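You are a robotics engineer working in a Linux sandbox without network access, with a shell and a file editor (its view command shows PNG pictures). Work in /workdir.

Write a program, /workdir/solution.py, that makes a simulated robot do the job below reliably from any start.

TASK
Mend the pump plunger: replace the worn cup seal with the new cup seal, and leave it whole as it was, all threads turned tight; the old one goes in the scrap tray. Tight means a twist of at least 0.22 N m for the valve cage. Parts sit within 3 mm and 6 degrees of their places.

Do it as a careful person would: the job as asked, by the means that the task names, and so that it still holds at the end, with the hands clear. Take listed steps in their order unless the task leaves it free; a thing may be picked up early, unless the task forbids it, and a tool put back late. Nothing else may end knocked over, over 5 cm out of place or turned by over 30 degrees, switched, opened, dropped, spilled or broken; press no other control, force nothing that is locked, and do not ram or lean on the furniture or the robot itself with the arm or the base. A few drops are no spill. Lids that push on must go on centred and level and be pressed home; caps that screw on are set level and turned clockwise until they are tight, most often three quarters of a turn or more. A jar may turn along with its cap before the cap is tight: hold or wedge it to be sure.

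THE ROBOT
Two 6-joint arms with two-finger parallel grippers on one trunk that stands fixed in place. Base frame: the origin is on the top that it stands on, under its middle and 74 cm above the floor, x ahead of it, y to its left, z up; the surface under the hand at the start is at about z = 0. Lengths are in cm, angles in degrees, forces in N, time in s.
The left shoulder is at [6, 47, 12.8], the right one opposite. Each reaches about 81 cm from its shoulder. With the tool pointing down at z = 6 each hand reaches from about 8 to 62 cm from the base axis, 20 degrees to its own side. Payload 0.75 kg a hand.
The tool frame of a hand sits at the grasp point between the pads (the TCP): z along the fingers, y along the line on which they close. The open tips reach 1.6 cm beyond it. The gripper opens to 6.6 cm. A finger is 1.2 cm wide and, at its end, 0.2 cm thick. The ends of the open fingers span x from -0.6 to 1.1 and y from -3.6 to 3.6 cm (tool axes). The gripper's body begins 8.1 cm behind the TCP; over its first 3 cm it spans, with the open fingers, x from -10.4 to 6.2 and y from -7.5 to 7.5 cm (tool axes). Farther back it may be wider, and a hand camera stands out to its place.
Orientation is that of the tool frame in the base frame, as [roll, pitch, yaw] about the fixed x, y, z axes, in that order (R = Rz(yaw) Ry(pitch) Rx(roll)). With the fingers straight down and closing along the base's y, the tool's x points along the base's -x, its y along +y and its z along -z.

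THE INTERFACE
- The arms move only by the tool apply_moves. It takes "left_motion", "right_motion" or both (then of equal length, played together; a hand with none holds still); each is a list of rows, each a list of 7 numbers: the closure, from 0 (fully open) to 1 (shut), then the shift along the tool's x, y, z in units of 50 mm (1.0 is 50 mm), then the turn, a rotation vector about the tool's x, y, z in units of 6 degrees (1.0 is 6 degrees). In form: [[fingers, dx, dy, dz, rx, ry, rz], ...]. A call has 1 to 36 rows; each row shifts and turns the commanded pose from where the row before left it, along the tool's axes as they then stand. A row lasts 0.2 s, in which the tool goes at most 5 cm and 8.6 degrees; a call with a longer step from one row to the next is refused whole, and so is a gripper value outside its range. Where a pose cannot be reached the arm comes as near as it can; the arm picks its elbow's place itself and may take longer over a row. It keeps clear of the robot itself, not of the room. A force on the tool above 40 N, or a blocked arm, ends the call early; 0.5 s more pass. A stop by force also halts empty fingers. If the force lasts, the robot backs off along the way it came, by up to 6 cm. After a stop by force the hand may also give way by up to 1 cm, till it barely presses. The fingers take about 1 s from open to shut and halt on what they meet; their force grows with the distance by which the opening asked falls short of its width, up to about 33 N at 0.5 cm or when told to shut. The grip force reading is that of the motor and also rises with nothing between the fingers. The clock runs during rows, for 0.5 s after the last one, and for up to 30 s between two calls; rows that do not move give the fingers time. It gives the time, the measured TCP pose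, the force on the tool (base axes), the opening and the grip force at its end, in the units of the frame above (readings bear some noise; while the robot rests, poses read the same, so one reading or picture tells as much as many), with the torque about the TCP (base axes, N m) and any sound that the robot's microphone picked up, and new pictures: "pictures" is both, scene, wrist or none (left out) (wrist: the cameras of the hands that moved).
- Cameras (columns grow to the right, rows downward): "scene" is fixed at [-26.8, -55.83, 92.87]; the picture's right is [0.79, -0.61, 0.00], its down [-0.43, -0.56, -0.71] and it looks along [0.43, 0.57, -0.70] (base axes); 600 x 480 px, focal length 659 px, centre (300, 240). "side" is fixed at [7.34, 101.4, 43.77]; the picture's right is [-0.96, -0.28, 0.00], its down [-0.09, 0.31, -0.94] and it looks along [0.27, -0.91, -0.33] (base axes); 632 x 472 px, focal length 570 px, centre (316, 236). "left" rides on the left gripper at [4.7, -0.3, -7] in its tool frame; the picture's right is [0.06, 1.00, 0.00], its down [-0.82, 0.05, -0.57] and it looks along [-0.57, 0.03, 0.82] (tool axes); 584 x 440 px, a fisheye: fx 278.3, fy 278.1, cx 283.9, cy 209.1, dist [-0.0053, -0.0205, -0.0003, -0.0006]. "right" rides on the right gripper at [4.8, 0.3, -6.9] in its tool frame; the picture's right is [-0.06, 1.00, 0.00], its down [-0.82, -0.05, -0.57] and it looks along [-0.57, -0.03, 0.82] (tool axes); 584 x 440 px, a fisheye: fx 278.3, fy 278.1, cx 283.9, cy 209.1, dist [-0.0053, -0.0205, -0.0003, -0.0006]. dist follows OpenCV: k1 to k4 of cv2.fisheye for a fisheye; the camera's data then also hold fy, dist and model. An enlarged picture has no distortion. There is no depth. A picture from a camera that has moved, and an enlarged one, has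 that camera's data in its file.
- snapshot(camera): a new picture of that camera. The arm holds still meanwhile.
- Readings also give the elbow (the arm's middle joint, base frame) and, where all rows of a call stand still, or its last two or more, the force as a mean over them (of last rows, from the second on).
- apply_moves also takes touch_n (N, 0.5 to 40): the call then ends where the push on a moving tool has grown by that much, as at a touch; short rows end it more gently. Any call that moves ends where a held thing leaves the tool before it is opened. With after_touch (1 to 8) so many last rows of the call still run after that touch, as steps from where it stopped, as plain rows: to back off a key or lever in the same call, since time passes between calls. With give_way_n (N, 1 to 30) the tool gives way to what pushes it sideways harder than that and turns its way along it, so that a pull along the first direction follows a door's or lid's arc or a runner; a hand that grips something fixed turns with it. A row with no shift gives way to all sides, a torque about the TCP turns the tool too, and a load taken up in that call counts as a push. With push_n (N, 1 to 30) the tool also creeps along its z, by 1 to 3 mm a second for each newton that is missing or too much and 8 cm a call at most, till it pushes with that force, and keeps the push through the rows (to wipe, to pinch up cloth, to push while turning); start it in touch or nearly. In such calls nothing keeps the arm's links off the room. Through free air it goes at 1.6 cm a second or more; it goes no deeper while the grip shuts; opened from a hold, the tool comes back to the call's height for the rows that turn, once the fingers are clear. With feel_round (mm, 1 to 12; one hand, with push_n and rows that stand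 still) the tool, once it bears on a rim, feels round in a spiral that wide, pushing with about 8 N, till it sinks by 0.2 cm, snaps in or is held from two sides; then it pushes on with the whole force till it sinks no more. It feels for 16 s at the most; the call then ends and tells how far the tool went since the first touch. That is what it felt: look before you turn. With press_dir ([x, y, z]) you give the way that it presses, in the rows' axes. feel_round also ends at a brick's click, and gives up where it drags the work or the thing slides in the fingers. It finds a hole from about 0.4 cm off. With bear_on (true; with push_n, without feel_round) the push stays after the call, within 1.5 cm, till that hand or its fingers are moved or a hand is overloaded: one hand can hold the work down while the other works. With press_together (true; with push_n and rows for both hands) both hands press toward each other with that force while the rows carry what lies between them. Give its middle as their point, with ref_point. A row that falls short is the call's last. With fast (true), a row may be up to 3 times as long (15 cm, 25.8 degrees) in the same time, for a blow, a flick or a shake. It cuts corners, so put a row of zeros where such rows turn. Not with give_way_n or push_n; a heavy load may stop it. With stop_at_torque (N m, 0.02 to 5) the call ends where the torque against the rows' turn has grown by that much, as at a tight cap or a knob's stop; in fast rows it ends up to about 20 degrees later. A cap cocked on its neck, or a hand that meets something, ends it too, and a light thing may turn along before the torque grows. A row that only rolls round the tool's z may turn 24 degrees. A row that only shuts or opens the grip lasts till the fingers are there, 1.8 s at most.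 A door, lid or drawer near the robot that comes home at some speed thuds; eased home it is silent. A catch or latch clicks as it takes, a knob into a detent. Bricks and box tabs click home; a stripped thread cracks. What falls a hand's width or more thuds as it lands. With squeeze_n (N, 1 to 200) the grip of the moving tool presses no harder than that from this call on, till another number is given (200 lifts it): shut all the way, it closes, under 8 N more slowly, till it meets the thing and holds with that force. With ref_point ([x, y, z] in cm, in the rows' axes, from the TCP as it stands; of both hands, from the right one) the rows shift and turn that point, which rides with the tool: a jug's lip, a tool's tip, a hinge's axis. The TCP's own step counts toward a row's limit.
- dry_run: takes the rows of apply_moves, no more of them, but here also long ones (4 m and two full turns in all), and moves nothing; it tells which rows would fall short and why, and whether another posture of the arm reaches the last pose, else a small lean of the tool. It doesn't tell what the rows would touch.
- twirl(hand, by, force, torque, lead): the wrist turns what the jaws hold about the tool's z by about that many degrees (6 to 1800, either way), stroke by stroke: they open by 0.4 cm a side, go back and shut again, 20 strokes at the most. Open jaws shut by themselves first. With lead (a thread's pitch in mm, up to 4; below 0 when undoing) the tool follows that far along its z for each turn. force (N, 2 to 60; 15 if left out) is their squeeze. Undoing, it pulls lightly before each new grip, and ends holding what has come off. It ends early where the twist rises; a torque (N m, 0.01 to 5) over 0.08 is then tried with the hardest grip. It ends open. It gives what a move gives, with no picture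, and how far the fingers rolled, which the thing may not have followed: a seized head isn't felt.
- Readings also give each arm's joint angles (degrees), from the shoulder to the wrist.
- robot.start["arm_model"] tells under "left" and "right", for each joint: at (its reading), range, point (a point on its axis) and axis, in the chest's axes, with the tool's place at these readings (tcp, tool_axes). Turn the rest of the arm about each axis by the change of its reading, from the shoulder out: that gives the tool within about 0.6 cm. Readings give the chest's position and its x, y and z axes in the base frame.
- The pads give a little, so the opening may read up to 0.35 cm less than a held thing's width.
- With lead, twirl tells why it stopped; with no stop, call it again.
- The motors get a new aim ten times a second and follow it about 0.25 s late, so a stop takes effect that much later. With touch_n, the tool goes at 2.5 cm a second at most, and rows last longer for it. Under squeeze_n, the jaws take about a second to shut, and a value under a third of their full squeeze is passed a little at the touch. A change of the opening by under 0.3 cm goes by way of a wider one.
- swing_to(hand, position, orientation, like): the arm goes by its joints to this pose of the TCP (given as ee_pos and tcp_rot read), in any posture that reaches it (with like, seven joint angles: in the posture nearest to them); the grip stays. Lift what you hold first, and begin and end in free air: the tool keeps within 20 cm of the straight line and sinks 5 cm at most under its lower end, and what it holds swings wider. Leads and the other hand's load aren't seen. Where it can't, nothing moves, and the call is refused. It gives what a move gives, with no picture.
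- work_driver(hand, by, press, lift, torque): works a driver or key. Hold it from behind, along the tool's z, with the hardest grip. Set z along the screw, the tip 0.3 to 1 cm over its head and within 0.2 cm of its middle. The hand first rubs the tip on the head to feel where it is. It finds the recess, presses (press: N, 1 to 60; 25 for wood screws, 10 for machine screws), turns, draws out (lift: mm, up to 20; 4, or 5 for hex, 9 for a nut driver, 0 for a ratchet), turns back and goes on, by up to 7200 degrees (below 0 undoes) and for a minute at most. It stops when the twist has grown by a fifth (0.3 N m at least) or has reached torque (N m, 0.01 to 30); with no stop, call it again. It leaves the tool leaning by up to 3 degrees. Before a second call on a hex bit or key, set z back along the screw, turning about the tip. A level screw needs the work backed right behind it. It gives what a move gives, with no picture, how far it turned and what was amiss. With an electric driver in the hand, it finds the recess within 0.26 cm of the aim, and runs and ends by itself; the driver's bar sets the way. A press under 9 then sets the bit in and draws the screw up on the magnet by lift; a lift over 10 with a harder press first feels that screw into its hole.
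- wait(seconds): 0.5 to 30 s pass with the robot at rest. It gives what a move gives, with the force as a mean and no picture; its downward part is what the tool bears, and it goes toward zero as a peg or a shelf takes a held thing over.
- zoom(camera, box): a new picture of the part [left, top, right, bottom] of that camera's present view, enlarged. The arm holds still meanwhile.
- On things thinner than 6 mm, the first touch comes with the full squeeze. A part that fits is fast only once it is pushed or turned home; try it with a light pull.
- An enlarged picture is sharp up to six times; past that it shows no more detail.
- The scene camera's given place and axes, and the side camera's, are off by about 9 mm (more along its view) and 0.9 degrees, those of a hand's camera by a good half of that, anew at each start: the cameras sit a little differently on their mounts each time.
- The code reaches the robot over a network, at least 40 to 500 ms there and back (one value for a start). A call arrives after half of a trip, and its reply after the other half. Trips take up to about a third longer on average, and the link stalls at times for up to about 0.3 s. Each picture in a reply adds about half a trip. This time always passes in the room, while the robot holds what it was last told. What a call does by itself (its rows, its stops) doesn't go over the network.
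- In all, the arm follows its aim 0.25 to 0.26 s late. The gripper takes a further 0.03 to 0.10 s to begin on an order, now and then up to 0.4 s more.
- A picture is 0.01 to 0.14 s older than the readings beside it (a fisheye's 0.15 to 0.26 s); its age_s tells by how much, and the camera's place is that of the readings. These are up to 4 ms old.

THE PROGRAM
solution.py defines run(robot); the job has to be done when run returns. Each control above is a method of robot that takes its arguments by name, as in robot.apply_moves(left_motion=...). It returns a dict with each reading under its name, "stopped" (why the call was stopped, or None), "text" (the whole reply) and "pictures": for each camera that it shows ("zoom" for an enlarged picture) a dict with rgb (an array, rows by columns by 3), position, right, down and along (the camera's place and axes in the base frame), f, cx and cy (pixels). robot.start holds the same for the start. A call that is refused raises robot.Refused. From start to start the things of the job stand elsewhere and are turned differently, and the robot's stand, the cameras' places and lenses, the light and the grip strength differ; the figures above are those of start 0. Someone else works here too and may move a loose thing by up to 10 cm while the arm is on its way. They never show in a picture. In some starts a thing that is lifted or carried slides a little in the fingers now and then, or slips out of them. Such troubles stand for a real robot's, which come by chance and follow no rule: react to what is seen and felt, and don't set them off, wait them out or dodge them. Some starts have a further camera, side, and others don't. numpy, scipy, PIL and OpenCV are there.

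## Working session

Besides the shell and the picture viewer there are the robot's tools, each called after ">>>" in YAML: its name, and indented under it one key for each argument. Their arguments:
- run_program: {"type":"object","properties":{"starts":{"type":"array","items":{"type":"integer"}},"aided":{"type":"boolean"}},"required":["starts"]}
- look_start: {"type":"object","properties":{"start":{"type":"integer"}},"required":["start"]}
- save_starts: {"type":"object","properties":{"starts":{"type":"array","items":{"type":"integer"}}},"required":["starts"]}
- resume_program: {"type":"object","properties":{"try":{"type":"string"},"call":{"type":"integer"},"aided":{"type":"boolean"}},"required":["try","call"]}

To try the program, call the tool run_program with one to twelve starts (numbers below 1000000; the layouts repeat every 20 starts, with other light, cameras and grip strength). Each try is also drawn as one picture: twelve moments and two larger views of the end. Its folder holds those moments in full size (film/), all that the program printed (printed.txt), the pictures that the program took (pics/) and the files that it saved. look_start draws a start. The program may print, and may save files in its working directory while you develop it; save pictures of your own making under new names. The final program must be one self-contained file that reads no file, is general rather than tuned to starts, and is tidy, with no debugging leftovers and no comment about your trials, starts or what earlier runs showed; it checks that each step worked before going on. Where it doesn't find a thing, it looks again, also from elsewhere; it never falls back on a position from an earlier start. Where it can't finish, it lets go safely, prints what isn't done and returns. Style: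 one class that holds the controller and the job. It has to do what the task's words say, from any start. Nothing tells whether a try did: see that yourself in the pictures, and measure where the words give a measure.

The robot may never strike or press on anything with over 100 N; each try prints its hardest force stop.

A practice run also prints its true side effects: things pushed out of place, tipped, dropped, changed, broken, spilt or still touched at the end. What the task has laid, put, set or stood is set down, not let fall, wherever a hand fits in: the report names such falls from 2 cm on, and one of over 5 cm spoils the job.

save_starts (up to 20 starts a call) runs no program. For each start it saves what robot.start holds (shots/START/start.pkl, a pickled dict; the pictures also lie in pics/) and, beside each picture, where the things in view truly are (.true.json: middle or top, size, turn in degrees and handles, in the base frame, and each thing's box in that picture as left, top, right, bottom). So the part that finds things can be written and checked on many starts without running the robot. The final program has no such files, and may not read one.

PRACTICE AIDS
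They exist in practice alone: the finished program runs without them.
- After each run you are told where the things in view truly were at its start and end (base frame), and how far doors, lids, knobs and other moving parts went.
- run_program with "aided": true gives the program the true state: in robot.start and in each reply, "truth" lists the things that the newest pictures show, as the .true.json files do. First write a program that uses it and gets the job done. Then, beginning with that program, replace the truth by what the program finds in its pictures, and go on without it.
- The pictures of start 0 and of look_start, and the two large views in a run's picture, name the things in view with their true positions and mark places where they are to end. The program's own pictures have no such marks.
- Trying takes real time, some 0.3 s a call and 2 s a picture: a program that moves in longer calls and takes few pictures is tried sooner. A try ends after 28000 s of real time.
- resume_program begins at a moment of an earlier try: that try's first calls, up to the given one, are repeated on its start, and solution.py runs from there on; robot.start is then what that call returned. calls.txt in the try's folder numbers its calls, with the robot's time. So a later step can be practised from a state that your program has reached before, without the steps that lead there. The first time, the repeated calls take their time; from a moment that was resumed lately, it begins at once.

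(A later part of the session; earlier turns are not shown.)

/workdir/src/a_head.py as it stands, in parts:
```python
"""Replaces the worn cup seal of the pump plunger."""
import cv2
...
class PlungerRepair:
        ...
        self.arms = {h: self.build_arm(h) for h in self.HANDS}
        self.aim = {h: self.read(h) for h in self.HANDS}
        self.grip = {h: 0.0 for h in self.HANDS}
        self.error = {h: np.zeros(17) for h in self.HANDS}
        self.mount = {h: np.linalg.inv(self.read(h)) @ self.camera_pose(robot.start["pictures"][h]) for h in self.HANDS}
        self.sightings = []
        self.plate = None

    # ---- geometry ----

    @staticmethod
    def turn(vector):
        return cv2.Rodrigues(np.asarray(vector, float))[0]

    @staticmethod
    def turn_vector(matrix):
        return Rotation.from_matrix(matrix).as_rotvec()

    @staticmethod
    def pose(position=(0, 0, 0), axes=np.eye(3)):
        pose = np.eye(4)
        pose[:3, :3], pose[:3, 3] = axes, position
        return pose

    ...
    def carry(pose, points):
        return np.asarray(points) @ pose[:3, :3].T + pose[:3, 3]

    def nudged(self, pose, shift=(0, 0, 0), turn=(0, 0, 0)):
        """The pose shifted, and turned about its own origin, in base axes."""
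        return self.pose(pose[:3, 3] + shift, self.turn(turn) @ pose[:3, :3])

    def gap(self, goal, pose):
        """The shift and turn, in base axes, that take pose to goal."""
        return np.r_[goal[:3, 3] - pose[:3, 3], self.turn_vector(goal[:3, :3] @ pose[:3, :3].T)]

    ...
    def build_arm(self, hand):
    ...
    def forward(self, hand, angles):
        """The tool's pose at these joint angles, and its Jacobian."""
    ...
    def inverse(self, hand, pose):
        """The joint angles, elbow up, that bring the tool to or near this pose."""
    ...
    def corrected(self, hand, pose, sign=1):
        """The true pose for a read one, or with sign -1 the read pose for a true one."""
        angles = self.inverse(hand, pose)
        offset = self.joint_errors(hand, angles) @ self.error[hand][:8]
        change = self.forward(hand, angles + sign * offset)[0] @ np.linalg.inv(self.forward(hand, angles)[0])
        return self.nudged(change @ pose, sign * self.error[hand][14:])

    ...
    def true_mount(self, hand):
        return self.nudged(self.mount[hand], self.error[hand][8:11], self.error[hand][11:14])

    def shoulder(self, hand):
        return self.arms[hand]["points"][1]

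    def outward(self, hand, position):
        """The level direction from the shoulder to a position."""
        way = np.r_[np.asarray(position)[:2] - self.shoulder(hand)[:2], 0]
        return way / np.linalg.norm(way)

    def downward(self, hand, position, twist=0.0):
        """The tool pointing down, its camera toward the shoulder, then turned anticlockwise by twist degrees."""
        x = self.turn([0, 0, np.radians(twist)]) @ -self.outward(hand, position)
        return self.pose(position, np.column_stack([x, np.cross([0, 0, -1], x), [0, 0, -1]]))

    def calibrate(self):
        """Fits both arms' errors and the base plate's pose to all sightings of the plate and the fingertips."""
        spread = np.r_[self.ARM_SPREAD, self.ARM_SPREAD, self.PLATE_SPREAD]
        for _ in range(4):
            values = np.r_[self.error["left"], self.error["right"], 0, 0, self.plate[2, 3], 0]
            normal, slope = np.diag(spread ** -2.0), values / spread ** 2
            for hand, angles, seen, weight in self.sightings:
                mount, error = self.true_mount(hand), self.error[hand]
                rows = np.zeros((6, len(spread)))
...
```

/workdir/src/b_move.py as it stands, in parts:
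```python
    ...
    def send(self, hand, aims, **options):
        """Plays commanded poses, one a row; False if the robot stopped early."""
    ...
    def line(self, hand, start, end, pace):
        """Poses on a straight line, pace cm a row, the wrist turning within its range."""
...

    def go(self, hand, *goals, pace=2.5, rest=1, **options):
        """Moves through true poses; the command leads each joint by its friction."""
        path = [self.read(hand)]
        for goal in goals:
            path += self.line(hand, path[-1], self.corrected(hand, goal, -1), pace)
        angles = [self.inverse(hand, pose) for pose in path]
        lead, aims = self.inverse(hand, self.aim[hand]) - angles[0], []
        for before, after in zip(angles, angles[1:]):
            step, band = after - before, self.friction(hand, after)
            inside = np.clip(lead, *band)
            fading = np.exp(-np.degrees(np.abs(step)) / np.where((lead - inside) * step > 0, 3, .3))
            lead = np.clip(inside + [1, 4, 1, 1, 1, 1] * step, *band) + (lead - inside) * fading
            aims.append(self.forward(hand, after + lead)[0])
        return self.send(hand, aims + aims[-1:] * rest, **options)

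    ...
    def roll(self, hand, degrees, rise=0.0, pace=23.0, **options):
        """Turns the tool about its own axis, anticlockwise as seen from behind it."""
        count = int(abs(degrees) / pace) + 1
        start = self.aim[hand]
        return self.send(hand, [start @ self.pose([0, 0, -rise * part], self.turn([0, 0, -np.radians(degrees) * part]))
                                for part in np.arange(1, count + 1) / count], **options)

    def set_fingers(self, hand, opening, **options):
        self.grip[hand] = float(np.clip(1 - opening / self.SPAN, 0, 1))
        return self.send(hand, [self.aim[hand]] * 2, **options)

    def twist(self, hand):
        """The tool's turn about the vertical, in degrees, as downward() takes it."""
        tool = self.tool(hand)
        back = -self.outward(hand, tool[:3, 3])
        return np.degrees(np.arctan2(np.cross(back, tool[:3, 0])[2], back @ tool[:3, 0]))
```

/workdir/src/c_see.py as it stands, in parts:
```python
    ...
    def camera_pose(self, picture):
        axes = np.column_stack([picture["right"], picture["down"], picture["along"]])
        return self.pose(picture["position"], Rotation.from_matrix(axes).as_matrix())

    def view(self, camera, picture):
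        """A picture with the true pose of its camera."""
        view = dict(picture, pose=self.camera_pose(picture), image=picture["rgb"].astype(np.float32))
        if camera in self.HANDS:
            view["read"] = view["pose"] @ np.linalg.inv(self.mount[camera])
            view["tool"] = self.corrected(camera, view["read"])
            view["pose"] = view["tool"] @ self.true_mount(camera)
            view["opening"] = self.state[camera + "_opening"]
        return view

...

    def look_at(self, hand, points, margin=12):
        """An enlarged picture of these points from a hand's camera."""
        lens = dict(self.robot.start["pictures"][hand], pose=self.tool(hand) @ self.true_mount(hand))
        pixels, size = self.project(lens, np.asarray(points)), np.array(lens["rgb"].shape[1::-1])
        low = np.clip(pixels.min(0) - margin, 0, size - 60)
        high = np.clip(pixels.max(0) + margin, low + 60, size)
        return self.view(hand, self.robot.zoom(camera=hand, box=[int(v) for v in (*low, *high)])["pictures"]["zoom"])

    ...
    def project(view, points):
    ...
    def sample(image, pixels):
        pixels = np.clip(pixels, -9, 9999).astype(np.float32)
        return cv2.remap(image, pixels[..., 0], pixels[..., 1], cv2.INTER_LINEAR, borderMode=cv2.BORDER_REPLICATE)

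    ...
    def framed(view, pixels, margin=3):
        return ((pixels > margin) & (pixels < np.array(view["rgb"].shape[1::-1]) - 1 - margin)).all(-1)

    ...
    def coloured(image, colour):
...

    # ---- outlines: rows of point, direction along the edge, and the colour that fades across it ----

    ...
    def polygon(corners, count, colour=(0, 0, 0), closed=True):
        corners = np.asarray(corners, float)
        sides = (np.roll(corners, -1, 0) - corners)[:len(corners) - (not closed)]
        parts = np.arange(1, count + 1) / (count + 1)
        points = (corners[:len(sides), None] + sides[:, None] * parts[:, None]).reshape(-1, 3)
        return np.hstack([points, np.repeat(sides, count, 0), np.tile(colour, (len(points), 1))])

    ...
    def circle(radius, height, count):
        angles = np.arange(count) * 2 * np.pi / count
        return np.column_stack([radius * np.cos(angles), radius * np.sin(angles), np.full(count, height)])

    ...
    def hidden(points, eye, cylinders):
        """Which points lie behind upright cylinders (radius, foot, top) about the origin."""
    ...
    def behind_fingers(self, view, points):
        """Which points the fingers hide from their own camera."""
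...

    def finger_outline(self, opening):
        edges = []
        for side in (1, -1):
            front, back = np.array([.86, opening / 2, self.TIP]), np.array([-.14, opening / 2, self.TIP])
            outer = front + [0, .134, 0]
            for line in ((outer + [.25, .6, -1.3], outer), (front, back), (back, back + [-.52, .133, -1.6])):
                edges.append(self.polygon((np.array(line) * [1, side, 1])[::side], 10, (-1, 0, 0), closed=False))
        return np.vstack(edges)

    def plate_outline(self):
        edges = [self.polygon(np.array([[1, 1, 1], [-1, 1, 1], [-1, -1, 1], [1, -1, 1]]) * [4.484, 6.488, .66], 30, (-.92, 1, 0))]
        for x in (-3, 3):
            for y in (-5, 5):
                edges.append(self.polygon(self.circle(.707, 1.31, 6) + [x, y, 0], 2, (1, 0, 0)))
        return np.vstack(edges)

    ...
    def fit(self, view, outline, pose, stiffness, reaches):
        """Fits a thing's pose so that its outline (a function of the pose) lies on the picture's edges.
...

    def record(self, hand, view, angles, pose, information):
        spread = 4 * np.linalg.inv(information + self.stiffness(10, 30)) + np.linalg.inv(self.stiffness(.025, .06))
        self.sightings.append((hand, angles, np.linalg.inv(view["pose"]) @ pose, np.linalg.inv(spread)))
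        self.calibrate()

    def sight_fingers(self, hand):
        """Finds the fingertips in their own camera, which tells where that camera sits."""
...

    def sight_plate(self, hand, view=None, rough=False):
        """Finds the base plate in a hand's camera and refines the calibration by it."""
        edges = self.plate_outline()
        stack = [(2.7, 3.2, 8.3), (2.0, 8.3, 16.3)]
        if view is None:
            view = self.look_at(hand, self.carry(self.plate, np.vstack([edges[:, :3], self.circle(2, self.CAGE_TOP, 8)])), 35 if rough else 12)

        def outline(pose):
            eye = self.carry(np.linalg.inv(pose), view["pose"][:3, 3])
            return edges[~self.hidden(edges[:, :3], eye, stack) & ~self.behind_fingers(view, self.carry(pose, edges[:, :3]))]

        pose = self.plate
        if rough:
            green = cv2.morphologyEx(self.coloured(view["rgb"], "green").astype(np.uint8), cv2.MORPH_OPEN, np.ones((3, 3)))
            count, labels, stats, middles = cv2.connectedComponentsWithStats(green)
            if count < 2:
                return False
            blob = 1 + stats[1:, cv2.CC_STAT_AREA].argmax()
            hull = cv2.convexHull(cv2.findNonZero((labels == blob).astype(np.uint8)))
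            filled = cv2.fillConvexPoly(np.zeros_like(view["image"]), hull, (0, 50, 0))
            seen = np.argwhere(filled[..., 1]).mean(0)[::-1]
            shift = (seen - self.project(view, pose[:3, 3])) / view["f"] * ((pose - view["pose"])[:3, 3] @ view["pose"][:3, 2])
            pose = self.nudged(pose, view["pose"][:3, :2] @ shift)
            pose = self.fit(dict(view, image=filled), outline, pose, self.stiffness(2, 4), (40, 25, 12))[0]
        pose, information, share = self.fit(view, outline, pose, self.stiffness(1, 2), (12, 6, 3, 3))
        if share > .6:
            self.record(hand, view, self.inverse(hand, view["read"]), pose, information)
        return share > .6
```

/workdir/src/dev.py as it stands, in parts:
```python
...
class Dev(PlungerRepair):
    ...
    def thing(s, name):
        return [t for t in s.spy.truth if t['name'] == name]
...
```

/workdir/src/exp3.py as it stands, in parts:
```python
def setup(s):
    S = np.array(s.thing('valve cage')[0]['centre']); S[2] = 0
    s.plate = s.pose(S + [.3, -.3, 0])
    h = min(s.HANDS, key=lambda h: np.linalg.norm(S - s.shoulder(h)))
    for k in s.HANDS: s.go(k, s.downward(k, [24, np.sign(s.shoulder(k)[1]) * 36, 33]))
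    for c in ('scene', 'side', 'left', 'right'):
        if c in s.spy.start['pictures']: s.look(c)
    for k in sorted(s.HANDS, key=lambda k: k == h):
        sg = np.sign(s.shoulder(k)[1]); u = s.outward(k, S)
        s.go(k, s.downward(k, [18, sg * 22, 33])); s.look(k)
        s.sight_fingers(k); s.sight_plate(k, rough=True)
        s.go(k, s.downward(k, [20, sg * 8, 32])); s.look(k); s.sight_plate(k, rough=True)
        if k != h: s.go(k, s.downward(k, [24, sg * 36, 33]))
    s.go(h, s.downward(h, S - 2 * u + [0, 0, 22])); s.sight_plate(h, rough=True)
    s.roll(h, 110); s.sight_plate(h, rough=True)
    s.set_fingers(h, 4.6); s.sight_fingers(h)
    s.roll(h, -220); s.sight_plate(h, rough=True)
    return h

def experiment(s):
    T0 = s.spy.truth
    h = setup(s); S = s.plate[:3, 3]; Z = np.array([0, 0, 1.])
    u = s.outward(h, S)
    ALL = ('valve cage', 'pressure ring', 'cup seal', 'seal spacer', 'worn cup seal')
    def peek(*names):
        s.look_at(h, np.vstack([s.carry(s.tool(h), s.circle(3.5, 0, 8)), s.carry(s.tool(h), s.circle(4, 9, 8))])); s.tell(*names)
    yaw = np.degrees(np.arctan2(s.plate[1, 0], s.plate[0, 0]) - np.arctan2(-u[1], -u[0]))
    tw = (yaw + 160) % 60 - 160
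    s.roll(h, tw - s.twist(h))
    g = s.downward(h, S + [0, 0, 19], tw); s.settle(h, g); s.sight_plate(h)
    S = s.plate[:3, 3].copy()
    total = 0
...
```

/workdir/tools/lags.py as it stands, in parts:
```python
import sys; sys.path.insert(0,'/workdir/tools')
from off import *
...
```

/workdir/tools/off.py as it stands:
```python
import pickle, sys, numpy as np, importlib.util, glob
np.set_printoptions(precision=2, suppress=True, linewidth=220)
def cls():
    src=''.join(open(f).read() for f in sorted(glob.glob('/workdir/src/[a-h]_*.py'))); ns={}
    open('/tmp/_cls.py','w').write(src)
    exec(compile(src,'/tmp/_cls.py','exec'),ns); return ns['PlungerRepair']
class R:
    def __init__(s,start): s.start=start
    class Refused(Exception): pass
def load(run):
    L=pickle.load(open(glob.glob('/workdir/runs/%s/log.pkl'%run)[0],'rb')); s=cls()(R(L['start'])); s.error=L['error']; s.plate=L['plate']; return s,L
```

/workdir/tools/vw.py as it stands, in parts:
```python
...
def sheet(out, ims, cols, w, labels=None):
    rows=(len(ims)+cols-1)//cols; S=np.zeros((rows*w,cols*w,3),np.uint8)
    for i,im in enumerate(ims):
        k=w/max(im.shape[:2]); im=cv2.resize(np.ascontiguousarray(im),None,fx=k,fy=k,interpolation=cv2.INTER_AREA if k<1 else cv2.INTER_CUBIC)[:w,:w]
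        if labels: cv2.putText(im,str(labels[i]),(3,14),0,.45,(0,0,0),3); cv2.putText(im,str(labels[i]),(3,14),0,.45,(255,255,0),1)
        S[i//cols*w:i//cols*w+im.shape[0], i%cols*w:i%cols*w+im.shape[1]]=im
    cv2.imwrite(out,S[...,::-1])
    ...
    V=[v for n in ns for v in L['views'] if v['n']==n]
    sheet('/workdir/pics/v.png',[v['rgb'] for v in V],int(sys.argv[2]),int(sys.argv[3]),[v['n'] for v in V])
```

```bash
cd /workdir; python3 - <<'E'
s=open('src/a_head.py').read()
old=s[s.index('"""Replaces'):s.index('    # ---- geometry')]
new='''"""Replaces the worn cup seal of the pump plunger. Lengths are in cm."""
import cv2
import numpy as np
from scipy.ndimage import gaussian_filter, gaussian_filter1d, maximum_filter
from scipy.spatial.distance import cdist
from scipy.spatial.transform import Rotation


class PlungerRepair:
    HANDS = ("left", "right")
    JOINTS = [0, 1, 3, 4, 5, 6]
    UP = np.array([0, 0, 1.0])

    # The gripper: tips beyond the TCP, middle of the pads, widest opening, and the opening asked in a grip.
    TIP, PAD, SPAN, SHUT = 1.6, 0.3, 6.6, 2.3
    WRIST, STRETCH = 20.0, 59.3
    # How far the gripper stands out from its axis at each height above its tips.
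    BULK = np.array([[0, 7, 8, 40], [3.6, 7, 10.6, 11]])

    # Expected spread of an arm's errors: joint offsets, sag, camera shift, camera turn, base shift.
    ARM_SPREAD = np.r_[np.radians([2, 1.5, 1.5, 4, 3, 3, .015, .015]), [.8] * 3, np.radians([.4] * 3), [.15] * 3]
    PLATE_SPREAD = np.array([5, 5, .15, .3])

    # Yellowness and greenness of each material, measured from the table's.
    COLOURS = {"wood": (0, 0), "brass": (.46, .33), "grey": (-.45, -.12), "blue": (-1.57, -.22),
               "brown": (.03, -.18), "red": (.5, -.95), "green": (-.7, .45)}

    # Each part: its section (radius, height), the corners of it that show as edges, its colour,
    # its width between the jaws and the height of the fingertips above its foot.
    SEAL = {"section": [(1.15, .05), (2.4, 0), (2.54, 1.15), (2.4, 1.4), (2, .4), (1.15, .38)], "edges": [0, 1, 2, 3, 5],
            "colour": "blue", "width": 5.02, "tips": .35}
    PARTS = {
        "new seal": SEAL,
        "sound seal": SEAL,
        "worn seal": dict(SEAL, section=[(1.17, .05), (2.4, 0), (2.5, 1.2), (2.47, 1.4), (2, .4), (1.17, .38)], colour="brown"),
        "spacer": {"section": [(1.15, .17), (1.9, 0), (1.9, 1.58), (2.3, 1.58), (2.3, 2.6), (1.155, 2.6)],
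                   "edges": [0, 1, 3, 4, 5], "colour": "brass", "width": 4.6, "tips": 1.4},
        "pressure ring": {"section": [(1.15, .16), (1.9, 0), (1.9, 2), (1.15, 1.84)],
                          "edges": [0, 1, 2, 3], "colour": "grey", "width": 3.8, "tips": 1.25},
        "valve cage": {"section": [(1.1, .1), (1.9, 0), (1.9, 1.4), (1.15, 1.4), (1.15, 4.35), (1.9, 4.35), (1.9, 4.95),
                                   (1.45, 4.95), (1.45, 7.1), (.6, 7.1), (.6, 4.35), (1.1, 4.35)],
                       "edges": [1, 2, 5, 6, 9], "colour": "brass", "width": 2.92, "tips": 5.5}}
    CAGE = "valve cage"
    SEATS = (3.8, 4.2, 6.8, 7.2, 9.2)
    STEM_TOP, CAGE_TOP, HEX = 12.0, 16.3, 1.7
    THREAD, PITCH = 0.8, 0.2
    TRAY, TRAY_FLOOR = np.array([6.5, 5.0, 2.8]), 0.4
    # The twist to be read at the wrist, whose own friction shows in it, for a cage tight beyond 0.22 N m.
    TIGHT = 0.42

    def __init__(self, robot):
        self.robot = robot
        self.state = robot.start
        self.arms = {h: self.build_arm(h) for h in self.HANDS}
        self.aim = {h: self.read(h) for h in self.HANDS}
        self.grip = {h: 0.0 for h in self.HANDS}
        self.error = {h: np.zeros(17) for h in self.HANDS}
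        self.mount = {h: np.linalg.inv(self.read(h)) @ self.camera_pose(robot.start["pictures"][h]) for h in self.HANDS}
        self.wood = {}
        self.sightings = []
        self.fixtures = np.zeros((0, 3))
        self.plate = self.tray = None
        self.seat = {}
        self.place = {}
        self.held = {}
        self.working = None

'''
s=s.replace(old,new)
s=s.replace('''    def calibrate(self):''','''    def twist(self, hand, pose):
        """A pose's turn about the vertical, in degrees, as downward() takes it."""
        back = -self.outward(hand, pose[:3, 3])
        return np.degrees(np.arctan2(np.cross(back, pose[:3, 0])[2], back @ pose[:3, 0]))

    def distance(self, hand, position):
        return np.linalg.norm(np.asarray(position)[..., :2] - self.shoulder(hand)[:2], axis=-1)

    def nearest(self, position):
        return min(self.HANDS, key=lambda hand: self.distance(hand, position))

    def other(self, hand):
        return self.HANDS[hand == "left"]

    def in_reach(self, hand, position):
        """The position, drawn in toward the shoulder if the tool cannot point down there."""
        most = np.sqrt(self.STRETCH ** 2 - (position[2] + self.WRIST - self.shoulder(hand)[2]) ** 2)
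        return position - self.outward(hand, position) * max(self.distance(hand, position) - most, 0)

    def calibrate(self):''')
open('src/a_head.py','w').write(s)

s=open('src/b_move.py').read()
s=s[:s.index('\n    def twist(self')]
s=s.replace('''        lead, aims = self.inverse(hand, self.aim[hand]) - angles[0], []''','''        lead, aims = self.inverse(hand, self.aim[hand]) - angles[0], [self.aim[hand]]''')
s=s.replace('''            aims.append(self.forward(hand, after + lead)[0])
        return self.send(hand, aims + aims[-1:] * rest, **options)''','''            aim = self.forward(hand, after + lead)[0]
            short = (np.linalg.norm(self.gap(aim, aims[-1]).reshape(2, 3), axis=1) < [4.9, np.radians(8.4)]).all()
            aims += [aim] if short else self.line(hand, aims[-1], aim, 4)
        return self.send(hand, aims[1:] + aims[-1:])''')
s=s.replace('def go(self, hand, *goals, pace=2.5, rest=1, **options):','def go(self, hand, *goals, pace=2.5):')
open('src/b_move.py','w').write(s)

s=open('src/c_see.py').read()
old=s[s.index('    def view(self'):s.index('    def look_at')]
s=s.replace(old,'''    def posed(self, view):
        """The view with the true poses of its hand and camera."""
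        tool = self.corrected(view["hand"], view["read"])
        return dict(view, tool=tool, pose=tool @ self.true_mount(view["hand"]))

    def view(self, hand, picture):
        """A picture with its camera's pose and, for each pixel, its tones and the material it is most like."""
        image = picture["rgb"].astype(np.float32)
        tones = np.log(cv2.GaussianBlur(image, (0, 0), .8) + 8) @ np.float32([[1 / 3, 1, -1], [1 / 3, 0, 2], [1 / 3, -1, -1]])
        if hand not in self.wood:
            self.wood[hand] = np.median(tones[(tones > [4.2, .22, 0]).all(2)], 0)
        tones -= self.wood[hand]
        unlike = [(tones[..., 1] - yellow) ** 2 + 5 * (tones[..., 2] - green) ** 2 for yellow, green in self.COLOURS.values()]
        return self.posed(dict(picture, hand=hand, image=image, tones=tones * np.float32([45, 70, 50]), material=np.argmin(unlike, 0),
                               read=self.camera_pose(picture) @ np.linalg.inv(self.mount[hand]), opening=self.state[hand + "_opening"]))

    def look(self, hand):
        return self.view(hand, self.robot.snapshot(camera=hand)["pictures"][hand])

''')
old=s[s.index('    @staticmethod\n    def coloured'):s.index('    # ---- outlines')]
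s=s.replace(old,'''    def coloured(self, view, *colours):
        return np.isin(view["material"], [list(self.COLOURS).index(colour) for colour in colours]).astype(np.uint8)

    @staticmethod
    def grid(height, step=1.0):
        """Points all over the work area at one height."""
        x, y = np.meshgrid(np.arange(-6, 66, step), np.arange(-52, 52.1, step), indexing="ij")
        return np.dstack([x, y, np.full_like(x, height)])

    def seen_through(self, view, mask, points):
        """The mask's value in the direction of each point; nought outside the picture."""
        pixels = self.project(view, points)
        return self.sample(mask.astype(np.float32), pixels) * self.framed(view, pixels)

    def patches(self, view, colour, radius, height):
        """The middles of patches of this colour and about this size that lie on the table, the best first."""
        points = self.grid(height, .4)
        mask = self.coloured(view, colour)
        if colour in ("grey", "brown"):
            mask &= (view["tones"][..., 0] < -22) if colour == "brown" else (view["tones"][..., 0] > -45)
        own, wood = (self.seen_through(view, m, points) for m in (mask, self.coloured(view, "wood", "red", "green")))
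        inner = gaussian_filter(own, .7 * radius / .4)
        score = (inner - gaussian_filter(own, 1.6 * radius / .4)) * gaussian_filter(wood, 1.6 * radius / .4) ** 2
        peaks = (inner == maximum_filter(inner, int(radius / .4) | 1)) & (score > .02)
        return points[peaks][np.argsort(-score[peaks])]

''')
old=s[s.index('    def sight_plate'):]
s=s.replace(old,'''    def sight_plate(self, hand, guess=None, yaws=(0,)):
        """Finds the base plate in a hand's camera, from a rough guess if one is given, and refines the calibration by it."""
        edges = self.plate_outline()
        stack = [(2.7, 3.2, 8.3), (2.0, 8.3, self.CAGE_TOP)]
        starts = [self.plate if guess is None else guess]
        view = self.look_at(hand, self.carry(starts[0], edges[:, :3]), 14 if guess is None else 35)

        def outline(pose):
            eye = self.carry(np.linalg.inv(pose), view["pose"][:3, 3])
            return edges[~self.hidden(edges[:, :3], eye, stack) & ~self.behind_hand(view, self.carry(pose, edges[:, :3]))]

        if guess is not None:
            starts = [self.fit_patch(view, "green", outline, self.nudged(guess, turn=self.UP * np.radians(yaw))) for yaw in yaws]
        fits = [self.fit(view, outline, start, self.stiffness(1, 2), (12, 6, 3, 3)) for start in starts]
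        pose, information, share = max(fits, key=lambda fit: fit[2])
        if share < .7 or len(outline(pose)) < 50:
            return False
        if self.plate is None:
            self.plate = self.levelled(pose, 0)
        self.record(hand, view, self.inverse(hand, view["read"]), pose, information)
        return True
''')
s=s.replace('''    @staticmethod
    def stiffness''','''    def fit_patch(self, view, colour, outline, pose):
        """Fits a flat thing's pose roughly to the largest patch of its colour."""
        mask = cv2.morphologyEx(self.coloured(view, colour), cv2.MORPH_OPEN, np.ones((3, 3)))
        count, labels, stats, _ = cv2.connectedComponentsWithStats(mask)
        if count < 2:
            return pose
        hull = cv2.convexHull(cv2.findNonZero((labels == 1 + stats[1:, cv2.CC_STAT_AREA].argmax()).astype(np.uint8)))
        filled = cv2.fillConvexPoly(np.zeros_like(view["image"]), hull, (0, 50, -50))
        seen = np.argwhere(filled[..., 1]).mean(0)[::-1]
        shift = (seen - self.project(view, pose[:3, 3])) / view["f"] * ((pose - view["pose"])[:3, 3] @ view["pose"][:3, 2])
        pose = self.nudged(pose, view["pose"][:3, :2] @ shift)
        return self.fit(dict(view, image=filled), outline, pose, self.stiffness(2, [2, 2, 30]), (60, 40, 25, 12))[0]

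    def levelled(self, pose, height):
        """The pose stood upright at this height."""
        return self.pose([*pose[:2, 3], height], self.turn(self.UP * np.arctan2(pose[1, 0], pose[0, 0])))

    @staticmethod
    def stiffness''')
s=s.replace('''    def finger_outline''','''    def behind_hand(self, view, points):
        """Which points the fingers, or the part in them, hide."""
        result = self.behind_fingers(view, points)
        if view["hand"] in self.held:
            name, hold = self.held[view["hand"]]
            into_part = np.linalg.inv(view["tool"] @ hold)
            radius, height = self.size(name)
            result |= self.hidden(self.carry(into_part, points), self.carry(into_part, view["pose"][:3, 3]), [(radius + .15, -.1, height)])
        return result

    def finger_outline''')
s=s.replace('''    def record(self''','''    # ---- calibration ----

    def record(self''')
open('src/c_see.py','w').write(s)
E
cat > src/d_parts.py <<'E'

    # ---- seeing the parts and the tray ----

    def size(self, name):
        """A part's radius and height."""
        return np.max(self.PARTS[name]["section"], 0)

    def hull(self, name, pose):
        """Points all round a part."""
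        return self.carry(pose, np.vstack([self.circle(radius, height, 12) for radius, height in self.PARTS[name]["section"]]))

    def on_stem(self, pose):
        return np.linalg.norm((pose - self.plate)[:2, 3]) < .8 and pose[2, 2] > .9 and pose[2, 3] < self.STEM_TOP

    def part_outline(self, view, name):
        """A function that gives the edges of a part that show in this view at a pose."""
        part = self.PARTS[name]
        section = np.array(part["section"])
        solid = cv2.fillPoly(np.zeros((400, 150), np.uint8), [np.round(section * 50 + [0, 10]).astype(np.int32)], 1)
        solid = cv2.erode(solid, np.ones((3, 3)))
        # Rubber shows no inner edges worth the name, so a seal is known by its silhouette alone.
        tone = np.array({"blue": (0, -1, 0), "brown": (-.7, 0, -.7)}.get(part["colour"], (0, 0, 0)))
        steps = np.arange(-5 if tone.any() else .1, 5, .1)[:, None]
        rings = np.vstack([self.circle(radius, height, int(18 * radius)) for radius, height in section[part["edges"]]])

        def outline(pose):
            eye = self.carry(np.linalg.inv(pose), view["pose"][:3, 3])
            sense = np.sign(eye[2] - rings[:, 2:]) * np.sign(np.linalg.norm(rings[:, :2], axis=1, keepdims=True) - 1.3)
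            edges = [np.hstack([rings, np.cross(self.UP, rings), sense * tone])]
            if name == self.CAGE and pose[2, 2] > .7:
                edges.append(self.polygon(self.circle(self.HEX, self.size(name)[1], 6), 8))
            for low, high in zip(section, section[1:]):
                if min(low[0], high[0]) > 1.8 and high[1] > low[1] + .5 and np.hypot(*eye[:2]) > 3 * low[0]:
                    for side in (1, -1):
                        angle = np.arctan2(eye[1], eye[0]) + side * np.arccos(low[0] / np.hypot(*eye[:2]))
                        ends = [[radius * np.cos(angle), radius * np.sin(angle), height] for radius, height in (low, high)]
                        edges.append(self.polygon(ends[::side], 3, tone, closed=False))
            edges = np.vstack(edges)
            rays = eye - edges[:, :3]
            passed = edges[:, None, :3] + (rays / np.linalg.norm(rays, axis=1)[:, None])[:, None] * steps
            rows = np.clip(passed[..., 2] * 50 + 10.5, 0, 399).astype(int)
            columns = np.minimum(np.hypot(passed[..., 0], passed[..., 1]) * 50 + .5, 149).astype(int)
            edges = edges[~solid[rows, columns].any(1)]
            points = self.carry(pose, edges[:, :3])
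            foot = self.plate[:3, 3]
            behind_stem = self.hidden(points - foot, view["pose"][:3, 3] - foot, [(1.03, self.SEATS[0], self.STEM_TOP - .3)])
            return edges[~behind_stem & ~self.behind_fingers(view, points)]

        return outline

    def fit_part(self, view, name, guesses, stiffness, enough=2.0):
        """The best fit of a part from these guesses, or None if none has its edges and its colour."""
        outline, view = self.part_outline(view, name), dict(view, image=view["tones"])
        colour, best, least = self.coloured(view, self.PARTS[name]["colour"]), None, .55
        for guess in guesses:
            pose, _, share = self.fit(view, outline, guess, stiffness, (30, 15, 8, 4, 3))
            corners = np.clip(self.project(view, self.hull(name, pose)), -999, 1999).astype(np.int32)
            inside = cv2.fillConvexPoly(np.zeros_like(colour), cv2.convexHull(corners), 1)
            if share > least and (inside & colour).sum() > .15 * inside.sum():
                best, least = pose, share
            if least > enough:
                break
        return best

    def resting_poses(self, view, name, middle):
        """The ways in which a part seen in the direction of this point may lie on the table."""
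        radius, height = self.size(name)
        eye = view["pose"][:3, 3]
        attitudes = [(0, yaw) for yaw in ((0, 20, 40) if name == self.CAGE else (0,))]
        attitudes += [(90, yaw) for yaw in range(0, 180, 20)]
        if name != "pressure ring":
            attitudes += [(180, 0)] + [(90, yaw) for yaw in range(180, 360, 20)]
        poses = []
        for tilt, yaw in attitudes:
            axes = Rotation.from_euler("yz", [tilt, yaw], degrees=True).as_matrix()
            level = radius if tilt == 90 else height / 2
            centre = eye + (middle - eye) * (eye[2] - level) / (eye[2] - middle[2])
            poses.append(self.pose(centre - axes[:, 2] * height / 2, axes))
        return poses

    def spot_part(self, hand, name):
        """Looks over the table for a part from where the hand is; True if it was found."""
        radius, height = self.size(name)
        colour = self.PARTS[name]["colour"]
        wide = self.look(hand)
        spots = list(self.patches(wide, colour, radius + .3, min(height, 3) * .6)[:6])
        if name in self.place:
            spots.sort(key=lambda spot: np.linalg.norm(spot[:2] - self.place[name][:2, 3]) > 4)
        alike = [self.carry(pose, self.UP * self.size(other)[1] / 2) for other, pose in self.place.items()
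                 if other != name and self.PARTS[other]["colour"] == colour]
        for spot in spots:
            ray = spot - wide["pose"][:3, 3]
            if any(np.linalg.norm(np.cross(middle - spot, ray)) < 1.8 * np.linalg.norm(ray) for middle in alike):
                continue
            view = self.look_at(hand, spot + self.circle(1.5 + max(radius, height * .7), 0, 8), 6)
            pose = self.fit_part(view, name, self.resting_poses(view, name, spot), self.stiffness([1, 1, .4], [5, 5, 15]), .9)
            if pose is not None and not self.on_stem(pose):
                self.place[name] = pose
                return True
        return False

    def check_part(self, hand, name, *guesses):
        """Looks whether a part is at one of these poses, and notes just where it is."""
        view = self.look_at(hand, np.vstack([self.hull(name, guess) for guess in guesses]), 25)
        pose = self.fit_part(view, name, guesses, self.stiffness(.3, [1.5, 1.5, 10]), .85)
        if pose is None or min(np.linalg.norm((pose - guess)[:3, 3]) for guess in guesses) > 1:
            return False
        self.place[name] = pose
        return True

    def check_hold(self, hand):
        """Measures how the part sits in the fingers; False if it has left them."""
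        name, hold = self.held[hand]
        if self.state[hand + "_opening"] < self.SHUT + .25:
            return False
        view = self.look_at(hand, self.hull(name, self.tool(hand) @ hold), 35)
        slides = [self.pose()] + [self.pose([x, 0, .3], self.turn([0, pitch, 0])) for pitch in (0, .25, -.25) for x in (0, .5, -.5)]
        guesses = [view["tool"] @ slide @ hold for slide in slides]
        pose = self.fit_part(view, name, guesses, self.stiffness(.4, 4), .8)
        if pose is not None:
            self.held[hand] = name, np.linalg.inv(view["tool"]) @ pose
        return pose is not None

    def tray_rim(self, count):
        """Points along the straight parts of the tray's rim."""
        corners = np.array([[1, 1, 1], [-1, 1, 1], [-1, -1, 1], [1, -1, 1]]) * self.TRAY
        edges = self.polygon(corners, count, (0, 0, -1))
        return edges[cdist(edges[:, :3], corners).min(1) > .9]

    def spot_tray(self, hand):
        """Looks for the scrap tray from where the hand is; True if it was found."""
        rim, view = self.tray_rim(24), self.look(hand)
        view = dict(view, image=view["tones"])

        def outline(pose):
            eye = self.carry(np.linalg.inv(pose), view["pose"][:3, 3])
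            edges = rim.copy()
            edges[np.cross(rim[:, 3:6], eye - rim[:, :3])[:, 2] < 0, 2] = .1
            return edges[~self.behind_hand(view, self.carry(pose, edges[:, :3]))]

        guesses = [self.pose([*spot[:2], 0], self.turn(self.UP * yaw))
                   for spot in self.patches(view, "red", 6, 1.5)[:2] for yaw in np.radians(range(0, 180, 20))]
        best, most = None, .4 * len(rim)
        for guess in guesses + [self.tray] * (self.tray is not None):
            pose, _, share = self.fit(view, outline, guess, self.stiffness([3, 3, .15], [.3, .3, 30]), (25, 12, 6, 3))
            edges = outline(pose)
            found = share * self.framed(view, self.project(view, self.carry(pose, edges[:, :3]))).sum()
            if share > .75 and found > most:
                best, most = pose, found
        if best is not None:
            self.tray = self.levelled(best, 0)
        return best is not None

    def in_tray(self, name):
        middle = self.carry(np.linalg.inv(self.tray) @ self.place[name], self.UP * self.size(name)[1] / 2)
        return (np.abs(middle) < self.TRAY - [2, 2, .6]).all()
E
cat > src/e_room.py <<'E'

    # ---- room to move: obstacles are posts of x, y and height ----

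    def map_fixtures(self, views):
        """Notes what stands about: space is free where a camera saw the table through it."""
        levels = np.array([0, 3, 6, 9, 13, 17, 22, 27])
        free = np.zeros((len(levels), *self.grid(0).shape[:2]), bool)
        for view in map(self.posed, views):
            table = cv2.morphologyEx(1 - self.coloured(view, "grey", "brown"), cv2.MORPH_OPEN, np.ones((3, 3)))
            _, labels, stats, _ = cv2.connectedComponentsWithStats(table, connectivity=4)
            table = cv2.morphologyEx(table & (stats[labels, cv2.CC_STAT_AREA] > 4000), cv2.MORPH_CLOSE, np.ones((17, 17)))
            free |= [self.seen_through(view, table, self.grid(level)) > .5 for level in levels]
        free[-1] = True
        posts = self.grid(0)
        posts[..., 2] = cv2.morphologyEx(levels[free.argmax(0)].astype(np.uint8), cv2.MORPH_OPEN, np.ones((3, 3)))
        self.fixtures = posts[(posts[..., 2] > 0) & (np.linalg.norm(posts[..., :2] - self.plate[:2, 3], axis=2) > 9)]

    def obstacles(self, but=None):
        posts = [self.fixtures]
        if self.plate is not None:
            plunger = [self.plate_outline()[::3, :3], self.circle(3.5, 2.4, 12), self.circle(1, self.STEM_TOP, 6)]
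            posts.append(self.carry(self.plate, np.vstack(plunger)))
        if self.tray is not None:
            posts.append(self.carry(self.tray, self.tray_rim(12)[:, :3]))
        return np.vstack(posts + [self.hull(name, pose) for name, pose in self.place.items() if name != but])

    def free_spot(self, *hands):
        """A place on the table near the plunger with room for a part and for these hands to reach it."""
        spots = self.grid(0).reshape(-1, 3)
        spots = spots[(spots[:, 0] > 6) & (np.abs(spots[:, 1]) < 40)]
        for hand in hands:
            spots = spots[np.abs(self.distance(hand, spots) - 39.5) < 16.5]
        posts = self.obstacles()
        room = (cdist(spots[:, :2], posts[:, :2]) - np.interp(posts[:, 2], *self.BULK)).min(1)
        room[(np.abs(self.carry(np.linalg.inv(self.tray), spots)) < self.TRAY).all(1)] = -9
        far = np.linalg.norm(spots - self.plate[:3, 3], axis=1) + .5 * np.maximum(self.distance(hands[0], spots), 42)
        return spots[(8 * np.minimum(room, 3) - far).argmax()]

    def clearance(self, tool, posts):
        """How near the open gripper comes to the posts or the table as it moves in to this pose."""
        fingers = [[x + lean * back, side * (self.SPAN / 2 + thick * (.2 + .48 * back)), self.TIP - back] for back in range(9)
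                   for x, lean in ((-.15, -.33), (.9, .2)) for side in (1, -1) for thick in (0, 1)]
        body = [[x, y, z] for x in np.arange(-10.4, 6.3, 1.66) for y in np.arange(-7.5, 7.6, 1.5) for z in (-7.5, -14)
                if abs(y) < 3.1 or abs(x) < 4]
        points = self.carry(tool, fingers + body + [[5.5, y, -6] for y in (-2, 0, 2)])
        over = np.maximum(points[:, 2:] - posts[:, 2], 0)
        return min(np.hypot(cdist(points[:, :2], posts[:, :2]), over).min(initial=9), points[len(fingers):, 2].min())

    def travel(self, hand, goal):
        """Moves to a pose by the lowest arc that clears everything on the way."""
        start, posts = self.tool(hand), self.obstacles()
        path = np.array([start] + self.line(hand, start, goal, 2.5))
        apart = cdist(path[:, :2, 3], posts[:, :2]) - 1.5
        below = self.TIP - np.interp(apart, *self.BULK[::-1], right=99)
        if hand in self.held:
            load = self.hull(*self.held[hand])
            below[apart < max(np.hypot(*load[:, :2].T).max() + 1, 3.6)] = max(load[:, 2].max(), self.TIP)
        heights = np.maximum((posts[:, 2] + below).max(1, initial=0) + 1.5, path[:, 2, 3])
        for _ in range(len(path) ** 2):
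            heights[1:-1] = np.maximum(heights[1:-1], (heights[:-2] + heights[2:]) / 2)
        path[:, 2, 3] = heights
        arc = list(path[int(heights[0] < start[2, 3] + .3):])
        return self.go(hand, *arc, *[goal] * int(heights[-1] > goal[2, 3]), pace=3.0)

    def hover(self, hand, position, twist=0.0):
        return self.travel(hand, self.downward(hand, self.in_reach(hand, np.asarray(position, float)), twist))

    def own_side(self, hand, position):
        """A position given for the left hand, mirrored for the right."""
        return np.multiply(position, [1, np.sign(self.shoulder(hand)[1]), 1])

    def withdraw(self, hand):
        self.hover(hand, self.own_side(hand, [22, 33, 33]))

    def use(self, hand):
        """Gives the middle of the table to this hand."""
        if self.working == self.other(hand):
            self.withdraw(self.working)
        self.working = hand

    # ---- searching ----

    def search(self, spot, hands, what):
        """Looks from one place after another until spot(hand) finds the thing."""
        for x, y, twist in ((20, 18, 0), (24, 4, 0), (33, 20, 0), (22, 14, 100), (22, 14, -100), (30, 38, 0), (6, 22, 0)):
            for hand in hands:
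                self.use(hand)
                self.hover(hand, self.own_side(hand, [x, y, 31]), twist)
                if spot(hand):
                    return
        raise RuntimeError(f"the {what} is nowhere to be seen")

    def spot_plate(self, hand):
        axes, yaws = (np.eye(3), (0, 45, 90, 135)) if self.plate is None else (self.plate[:3, :3], (0,))
        return any(self.sight_plate(hand, self.pose([*spot[:2], 0], axes), yaws)
                   for spot in self.patches(self.look(hand), "green", 6, 1)[:3])

    def calibrate_hand(self, hand):
        """Views the fingertips and the base plate in several postures; gives wide views taken on the way."""
        self.search(lambda _: self.sight_fingers(hand) and self.spot_plate(hand), [hand], "plunger's base plate")
        views = [self.look(hand)]
        above = self.plate[:3, 3] - 3 * self.outward(hand, self.plate[:3, 3])
        for position, twist in ((above + 30 * self.UP, 0), (above + 23 * self.UP, 110), (None, -110)):
            if position is not None:
                self.hover(hand, position)
            self.roll(hand, twist - self.twist(hand, self.tool(hand)))
            views.append(self.look(hand))
            if not self.sight_plate(hand, self.plate):
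                self.spot_plate(hand)
        self.roll(hand, 110)
        self.set_fingers(hand, 4.6)
        self.sight_fingers(hand)
        self.set_fingers(hand, self.SPAN)
        return views

    def survey(self):
        """Calibrates both arms and finds the plunger, its worn seal, the tray, the new seal and the free room."""
        for hand in self.HANDS:
            self.withdraw(hand)
        views = [view for hand in self.HANDS[::-1] for view in self.calibrate_hand(hand)]
        self.map_fixtures(views)
        blue = np.zeros(2)
        for view in map(self.posed, views):
            toward = (view["pose"] - self.plate)[:3, 3] * [1, 1, 0]
            walls = self.plate[:3, 3] + 2.5 * toward / np.linalg.norm(toward) + np.outer(np.add(self.SEATS[:3:2], .6), self.UP)
            blue += toward @ toward * self.seen_through(view, self.coloured(view, "blue"), walls[None])[0]
        lower, upper = ("worn seal", "sound seal")[::1 if blue[0] <= blue[1] else -1]
        self.seat = dict(zip((lower, "spacer", upper, "pressure ring", self.CAGE), self.SEATS))
        self.place = {name: self.nudged(self.plate, seat * self.UP) for name, seat in self.seat.items()}
        hands = [self.working, self.other(self.working)]
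        if not self.spot_tray(self.working):
            self.search(self.spot_tray, hands, "scrap tray")
        self.search(lambda hand: self.spot_part(hand, "new seal"), hands, "new seal")

    def stem_poses(self, name):
        """Where a part may sit on the stem."""
        if name == self.CAGE:
            return [self.nudged(self.plate, (self.seat[name] + rise) * self.UP, np.radians(yaw) * self.UP)
                    for rise in (0, self.THREAD) for yaw in (0, 20, 40)]
        return [self.nudged(self.plate, level * self.UP) for level in np.arange(self.seat[name], self.STEM_TOP - 1, 1.5)]

    def find(self, name):
        """Finds a part where it was last seen, else on the stem, else anywhere on the table."""
        last = self.place.get(name)
        if last is not None and not self.on_stem(last):
            hand = self.working if self.distance(self.working, last[:3, 3]) < 56 else self.nearest(last[:3, 3])
            self.use(hand)
            for height in (self.size(name)[1] + 8, 24):
                self.hover(hand, [*last[:2, 3], height])
                if self.spot_part(hand, name):
                    return
        hand = self.nearest(self.plate[:3, 3])
        self.use(hand)
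        if name in self.seat:
            top = self.CAGE_TOP + self.THREAD if name == self.CAGE else self.STEM_TOP
            self.hover(hand, self.plate[:3, 3] + (top + 3.2) * self.UP)
            if self.check_part(hand, name, *self.stem_poses(name)):
                return
        self.search(lambda looking: self.spot_part(looking, name), [hand, self.other(hand)], name)
E
cat > /tmp/t1.py <<'E'
import sys; sys.path.insert(0,'/workdir/tools')
from off import *; from vw import sheet
import cv2, time
PAL=np.array([(200,170,120),(255,200,0),(128,128,128),(0,0,255),(90,40,10),(255,0,0),(0,160,0)],np.uint8)
ims=[];lab=[]
for st in (0,1,2,3,4,6,8,13):
    s,L=load('007_start%d'%st); tr={t['name']+('' if t['name']!='cup seal' or t['centre'][2]<2 else '2'):t for t in L['start']['truth']}; S=np.array(tr['valve cage']['centre'])*[1,1,0]
    V=[]
    for v in L['views']:
        if v.get('model')=='fisheye':
            s.state=dict(s.state); s.state[v['camera']+'_opening']=v['opening']; V.append(s.view(v['camera'],{k:v[k] for k in ('rgb','position','right','down','along','f','fy','cx','cy','dist','model')}))
    t=time.time(); s.map_fixtures(V); t=time.time()-t
    tray=s.carry(s.plate,np.array(tr['scrap']['top'])-S); seal=s.carry(s.plate,np.array(tr['cup seal']['centre'])-S) if 'cup seal' in tr else None
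    out=[]
    for v in V:
        s.look=lambda h:v; s.tray=None; ok=s.spot_tray(v['hand']); g=s.patches(v,'green',6,1); b=s.patches(v,'blue',2.8,.8)
        def rank(p,x): d=np.linalg.norm(p[:,:2]-x[:2],axis=1); return '%d/%d:%.1f'%(d.argmin(),len(d),d.min()) if len(d) else '-'
        out.append('T%s g%s b%s'%('%.1f'%np.linalg.norm(s.tray[:2,3]-tray[:2]) if ok else '-',rank(g,s.plate[:3,3]),rank(b,seal) if seal is not None else ''))
    v=V[-1]; px=s.project(v,np.array([tray,s.carry(s.plate,[0,5.5,.66]),s.carry(s.plate,[0,-5.5,.66])]))
    print(st,'%.1fs'%t,' | '.join(out),(s.sample(v['tones'],px[None])[0]/[45,70,50]).ravel())
    H=np.zeros((72,105),np.uint8); H[(s.fixtures[:,0]+6).astype(int),(s.fixtures[:,1]+52).astype(int)]=s.fixtures[:,2]*8+30
    ims+=[v['rgb'],PAL[v['material']],np.dstack([H[::-1,::-1]]*3)]; lab+=[st]*3
sheet('/workdir/pics/v.png',ims,6,290,lab)
E
python3 /tmp/t1.py
```

```text
0 0.1s T- g1/2:3.9 b0/1:0.4 | T0.4 g0/1:41.9 b- | T0.3 g0/2:2.6 b0/2:0.8 | T0.1 g0/2:2.6 b0/2:0.8 | T- g0/2:2.4 b0/2:0.5 | T0.3 g0/2:2.2 b0/1:25.3 [-0.38  0.45 -0.84 -0.55 -0.53  0.48 -0.59 -0.47  0.41]
1 0.0s T- g0/2:2.8 b0/2:0.6 | T0.4 g0/1:2.8 b0/2:0.8 | T0.3 g0/2:2.8 b0/1:16.1 | T- g0/2:2.8 b0/1:17.4 | T- g0/3:2.8 b0/2:0.6 | T- g0/2:2.8 b0/1:17.9 [-0.56  0.51 -0.95 -0.5  -0.45  0.4  -0.11  0.49  0.35]
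2 0.0s T- g0/2:3.6 b0/1:0.7 | T0.3 g- b0/1:1.0 | T0.0 g0/2:2.8 b0/1:17.1 | T- g0/2:2.8 b0/2:1.4 | T- g0/2:2.9 b0/2:0.3 | T- g0/2:2.9 b0/2:0.3 [-0.6   0.48 -0.9  -0.51 -0.43  0.42 -0.52 -0.4   0.36]
3 0.0s T- g0/1:22.2 b0/1:0.2 | T- g- b- | T0.2 g0/2:2.5 b0/2:1.0 | T0.1 g0/2:2.6 b0/2:0.6 | T- g0/2:2.5 b0/2:0.2 | T0.7 g0/2:2.3 b0/1:23.0 [-0.32  0.45 -0.8  -0.55 -0.51  0.53 -0.54 -0.44  0.47]
4 0.0s T- g0/2:3.9 b0/1:0.5 | T0.2 g- b0/1:1.2 | T0.5 g0/2:2.3 b0/2:0.7 | T0.1 g0/2:2.5 b0/2:0.3 | T- g0/2:2.3 b0/2:0.1 | T- g0/2:1.6 b0/2:0.1 [-0.79  0.41 -0.95 -0.72 -0.52  0.45 -0.69 -0.46  0.41]
6 0.0s T- g0/2:5.1 b0/1:0.4 | T0.4 g0/1:2.2 b0/2:1.6 | T0.7 g0/2:3.0 b0/2:0.4 | T- g0/2:3.1 b0/1:26.8 | T0.1 g0/2:3.0 b1/2:1.2 | T- g0/2:3.1 b0/2:0.4 [ 0.03  0.02 -0.   -0.1   0.41  0.33 -0.56 -0.48  0.48]
8 0.0s T- g0/1:24.7 b0/1:0.6 | T- g0/1:5.3 b- | T- g0/2:2.7 b0/2:0.3 | T- g0/2:3.0 b0/1:32.6 | T- g0/2:2.6 b0/2:1.1 | T- g0/2:2.7 b0/2:0.7 [-0.57  0.46 -0.93 -0.77 -0.54  0.4  -0.54 -0.45  0.41]
13 0.0s T- g0/1:32.5 b0/1:0.4 | T- g- b0/1:1.7 | T- g0/2:2.5 b0/2:0.4 | T- g0/2:2.7 b0/1:33.0 | T- g0/2:2.5 b0/1:30.1 | T- g0/2:2.0 b0/1:31.5 [-0.59  0.58 -0.98 -0.72 -0.48  0.49 -0.67 -0.44  0.48]
```

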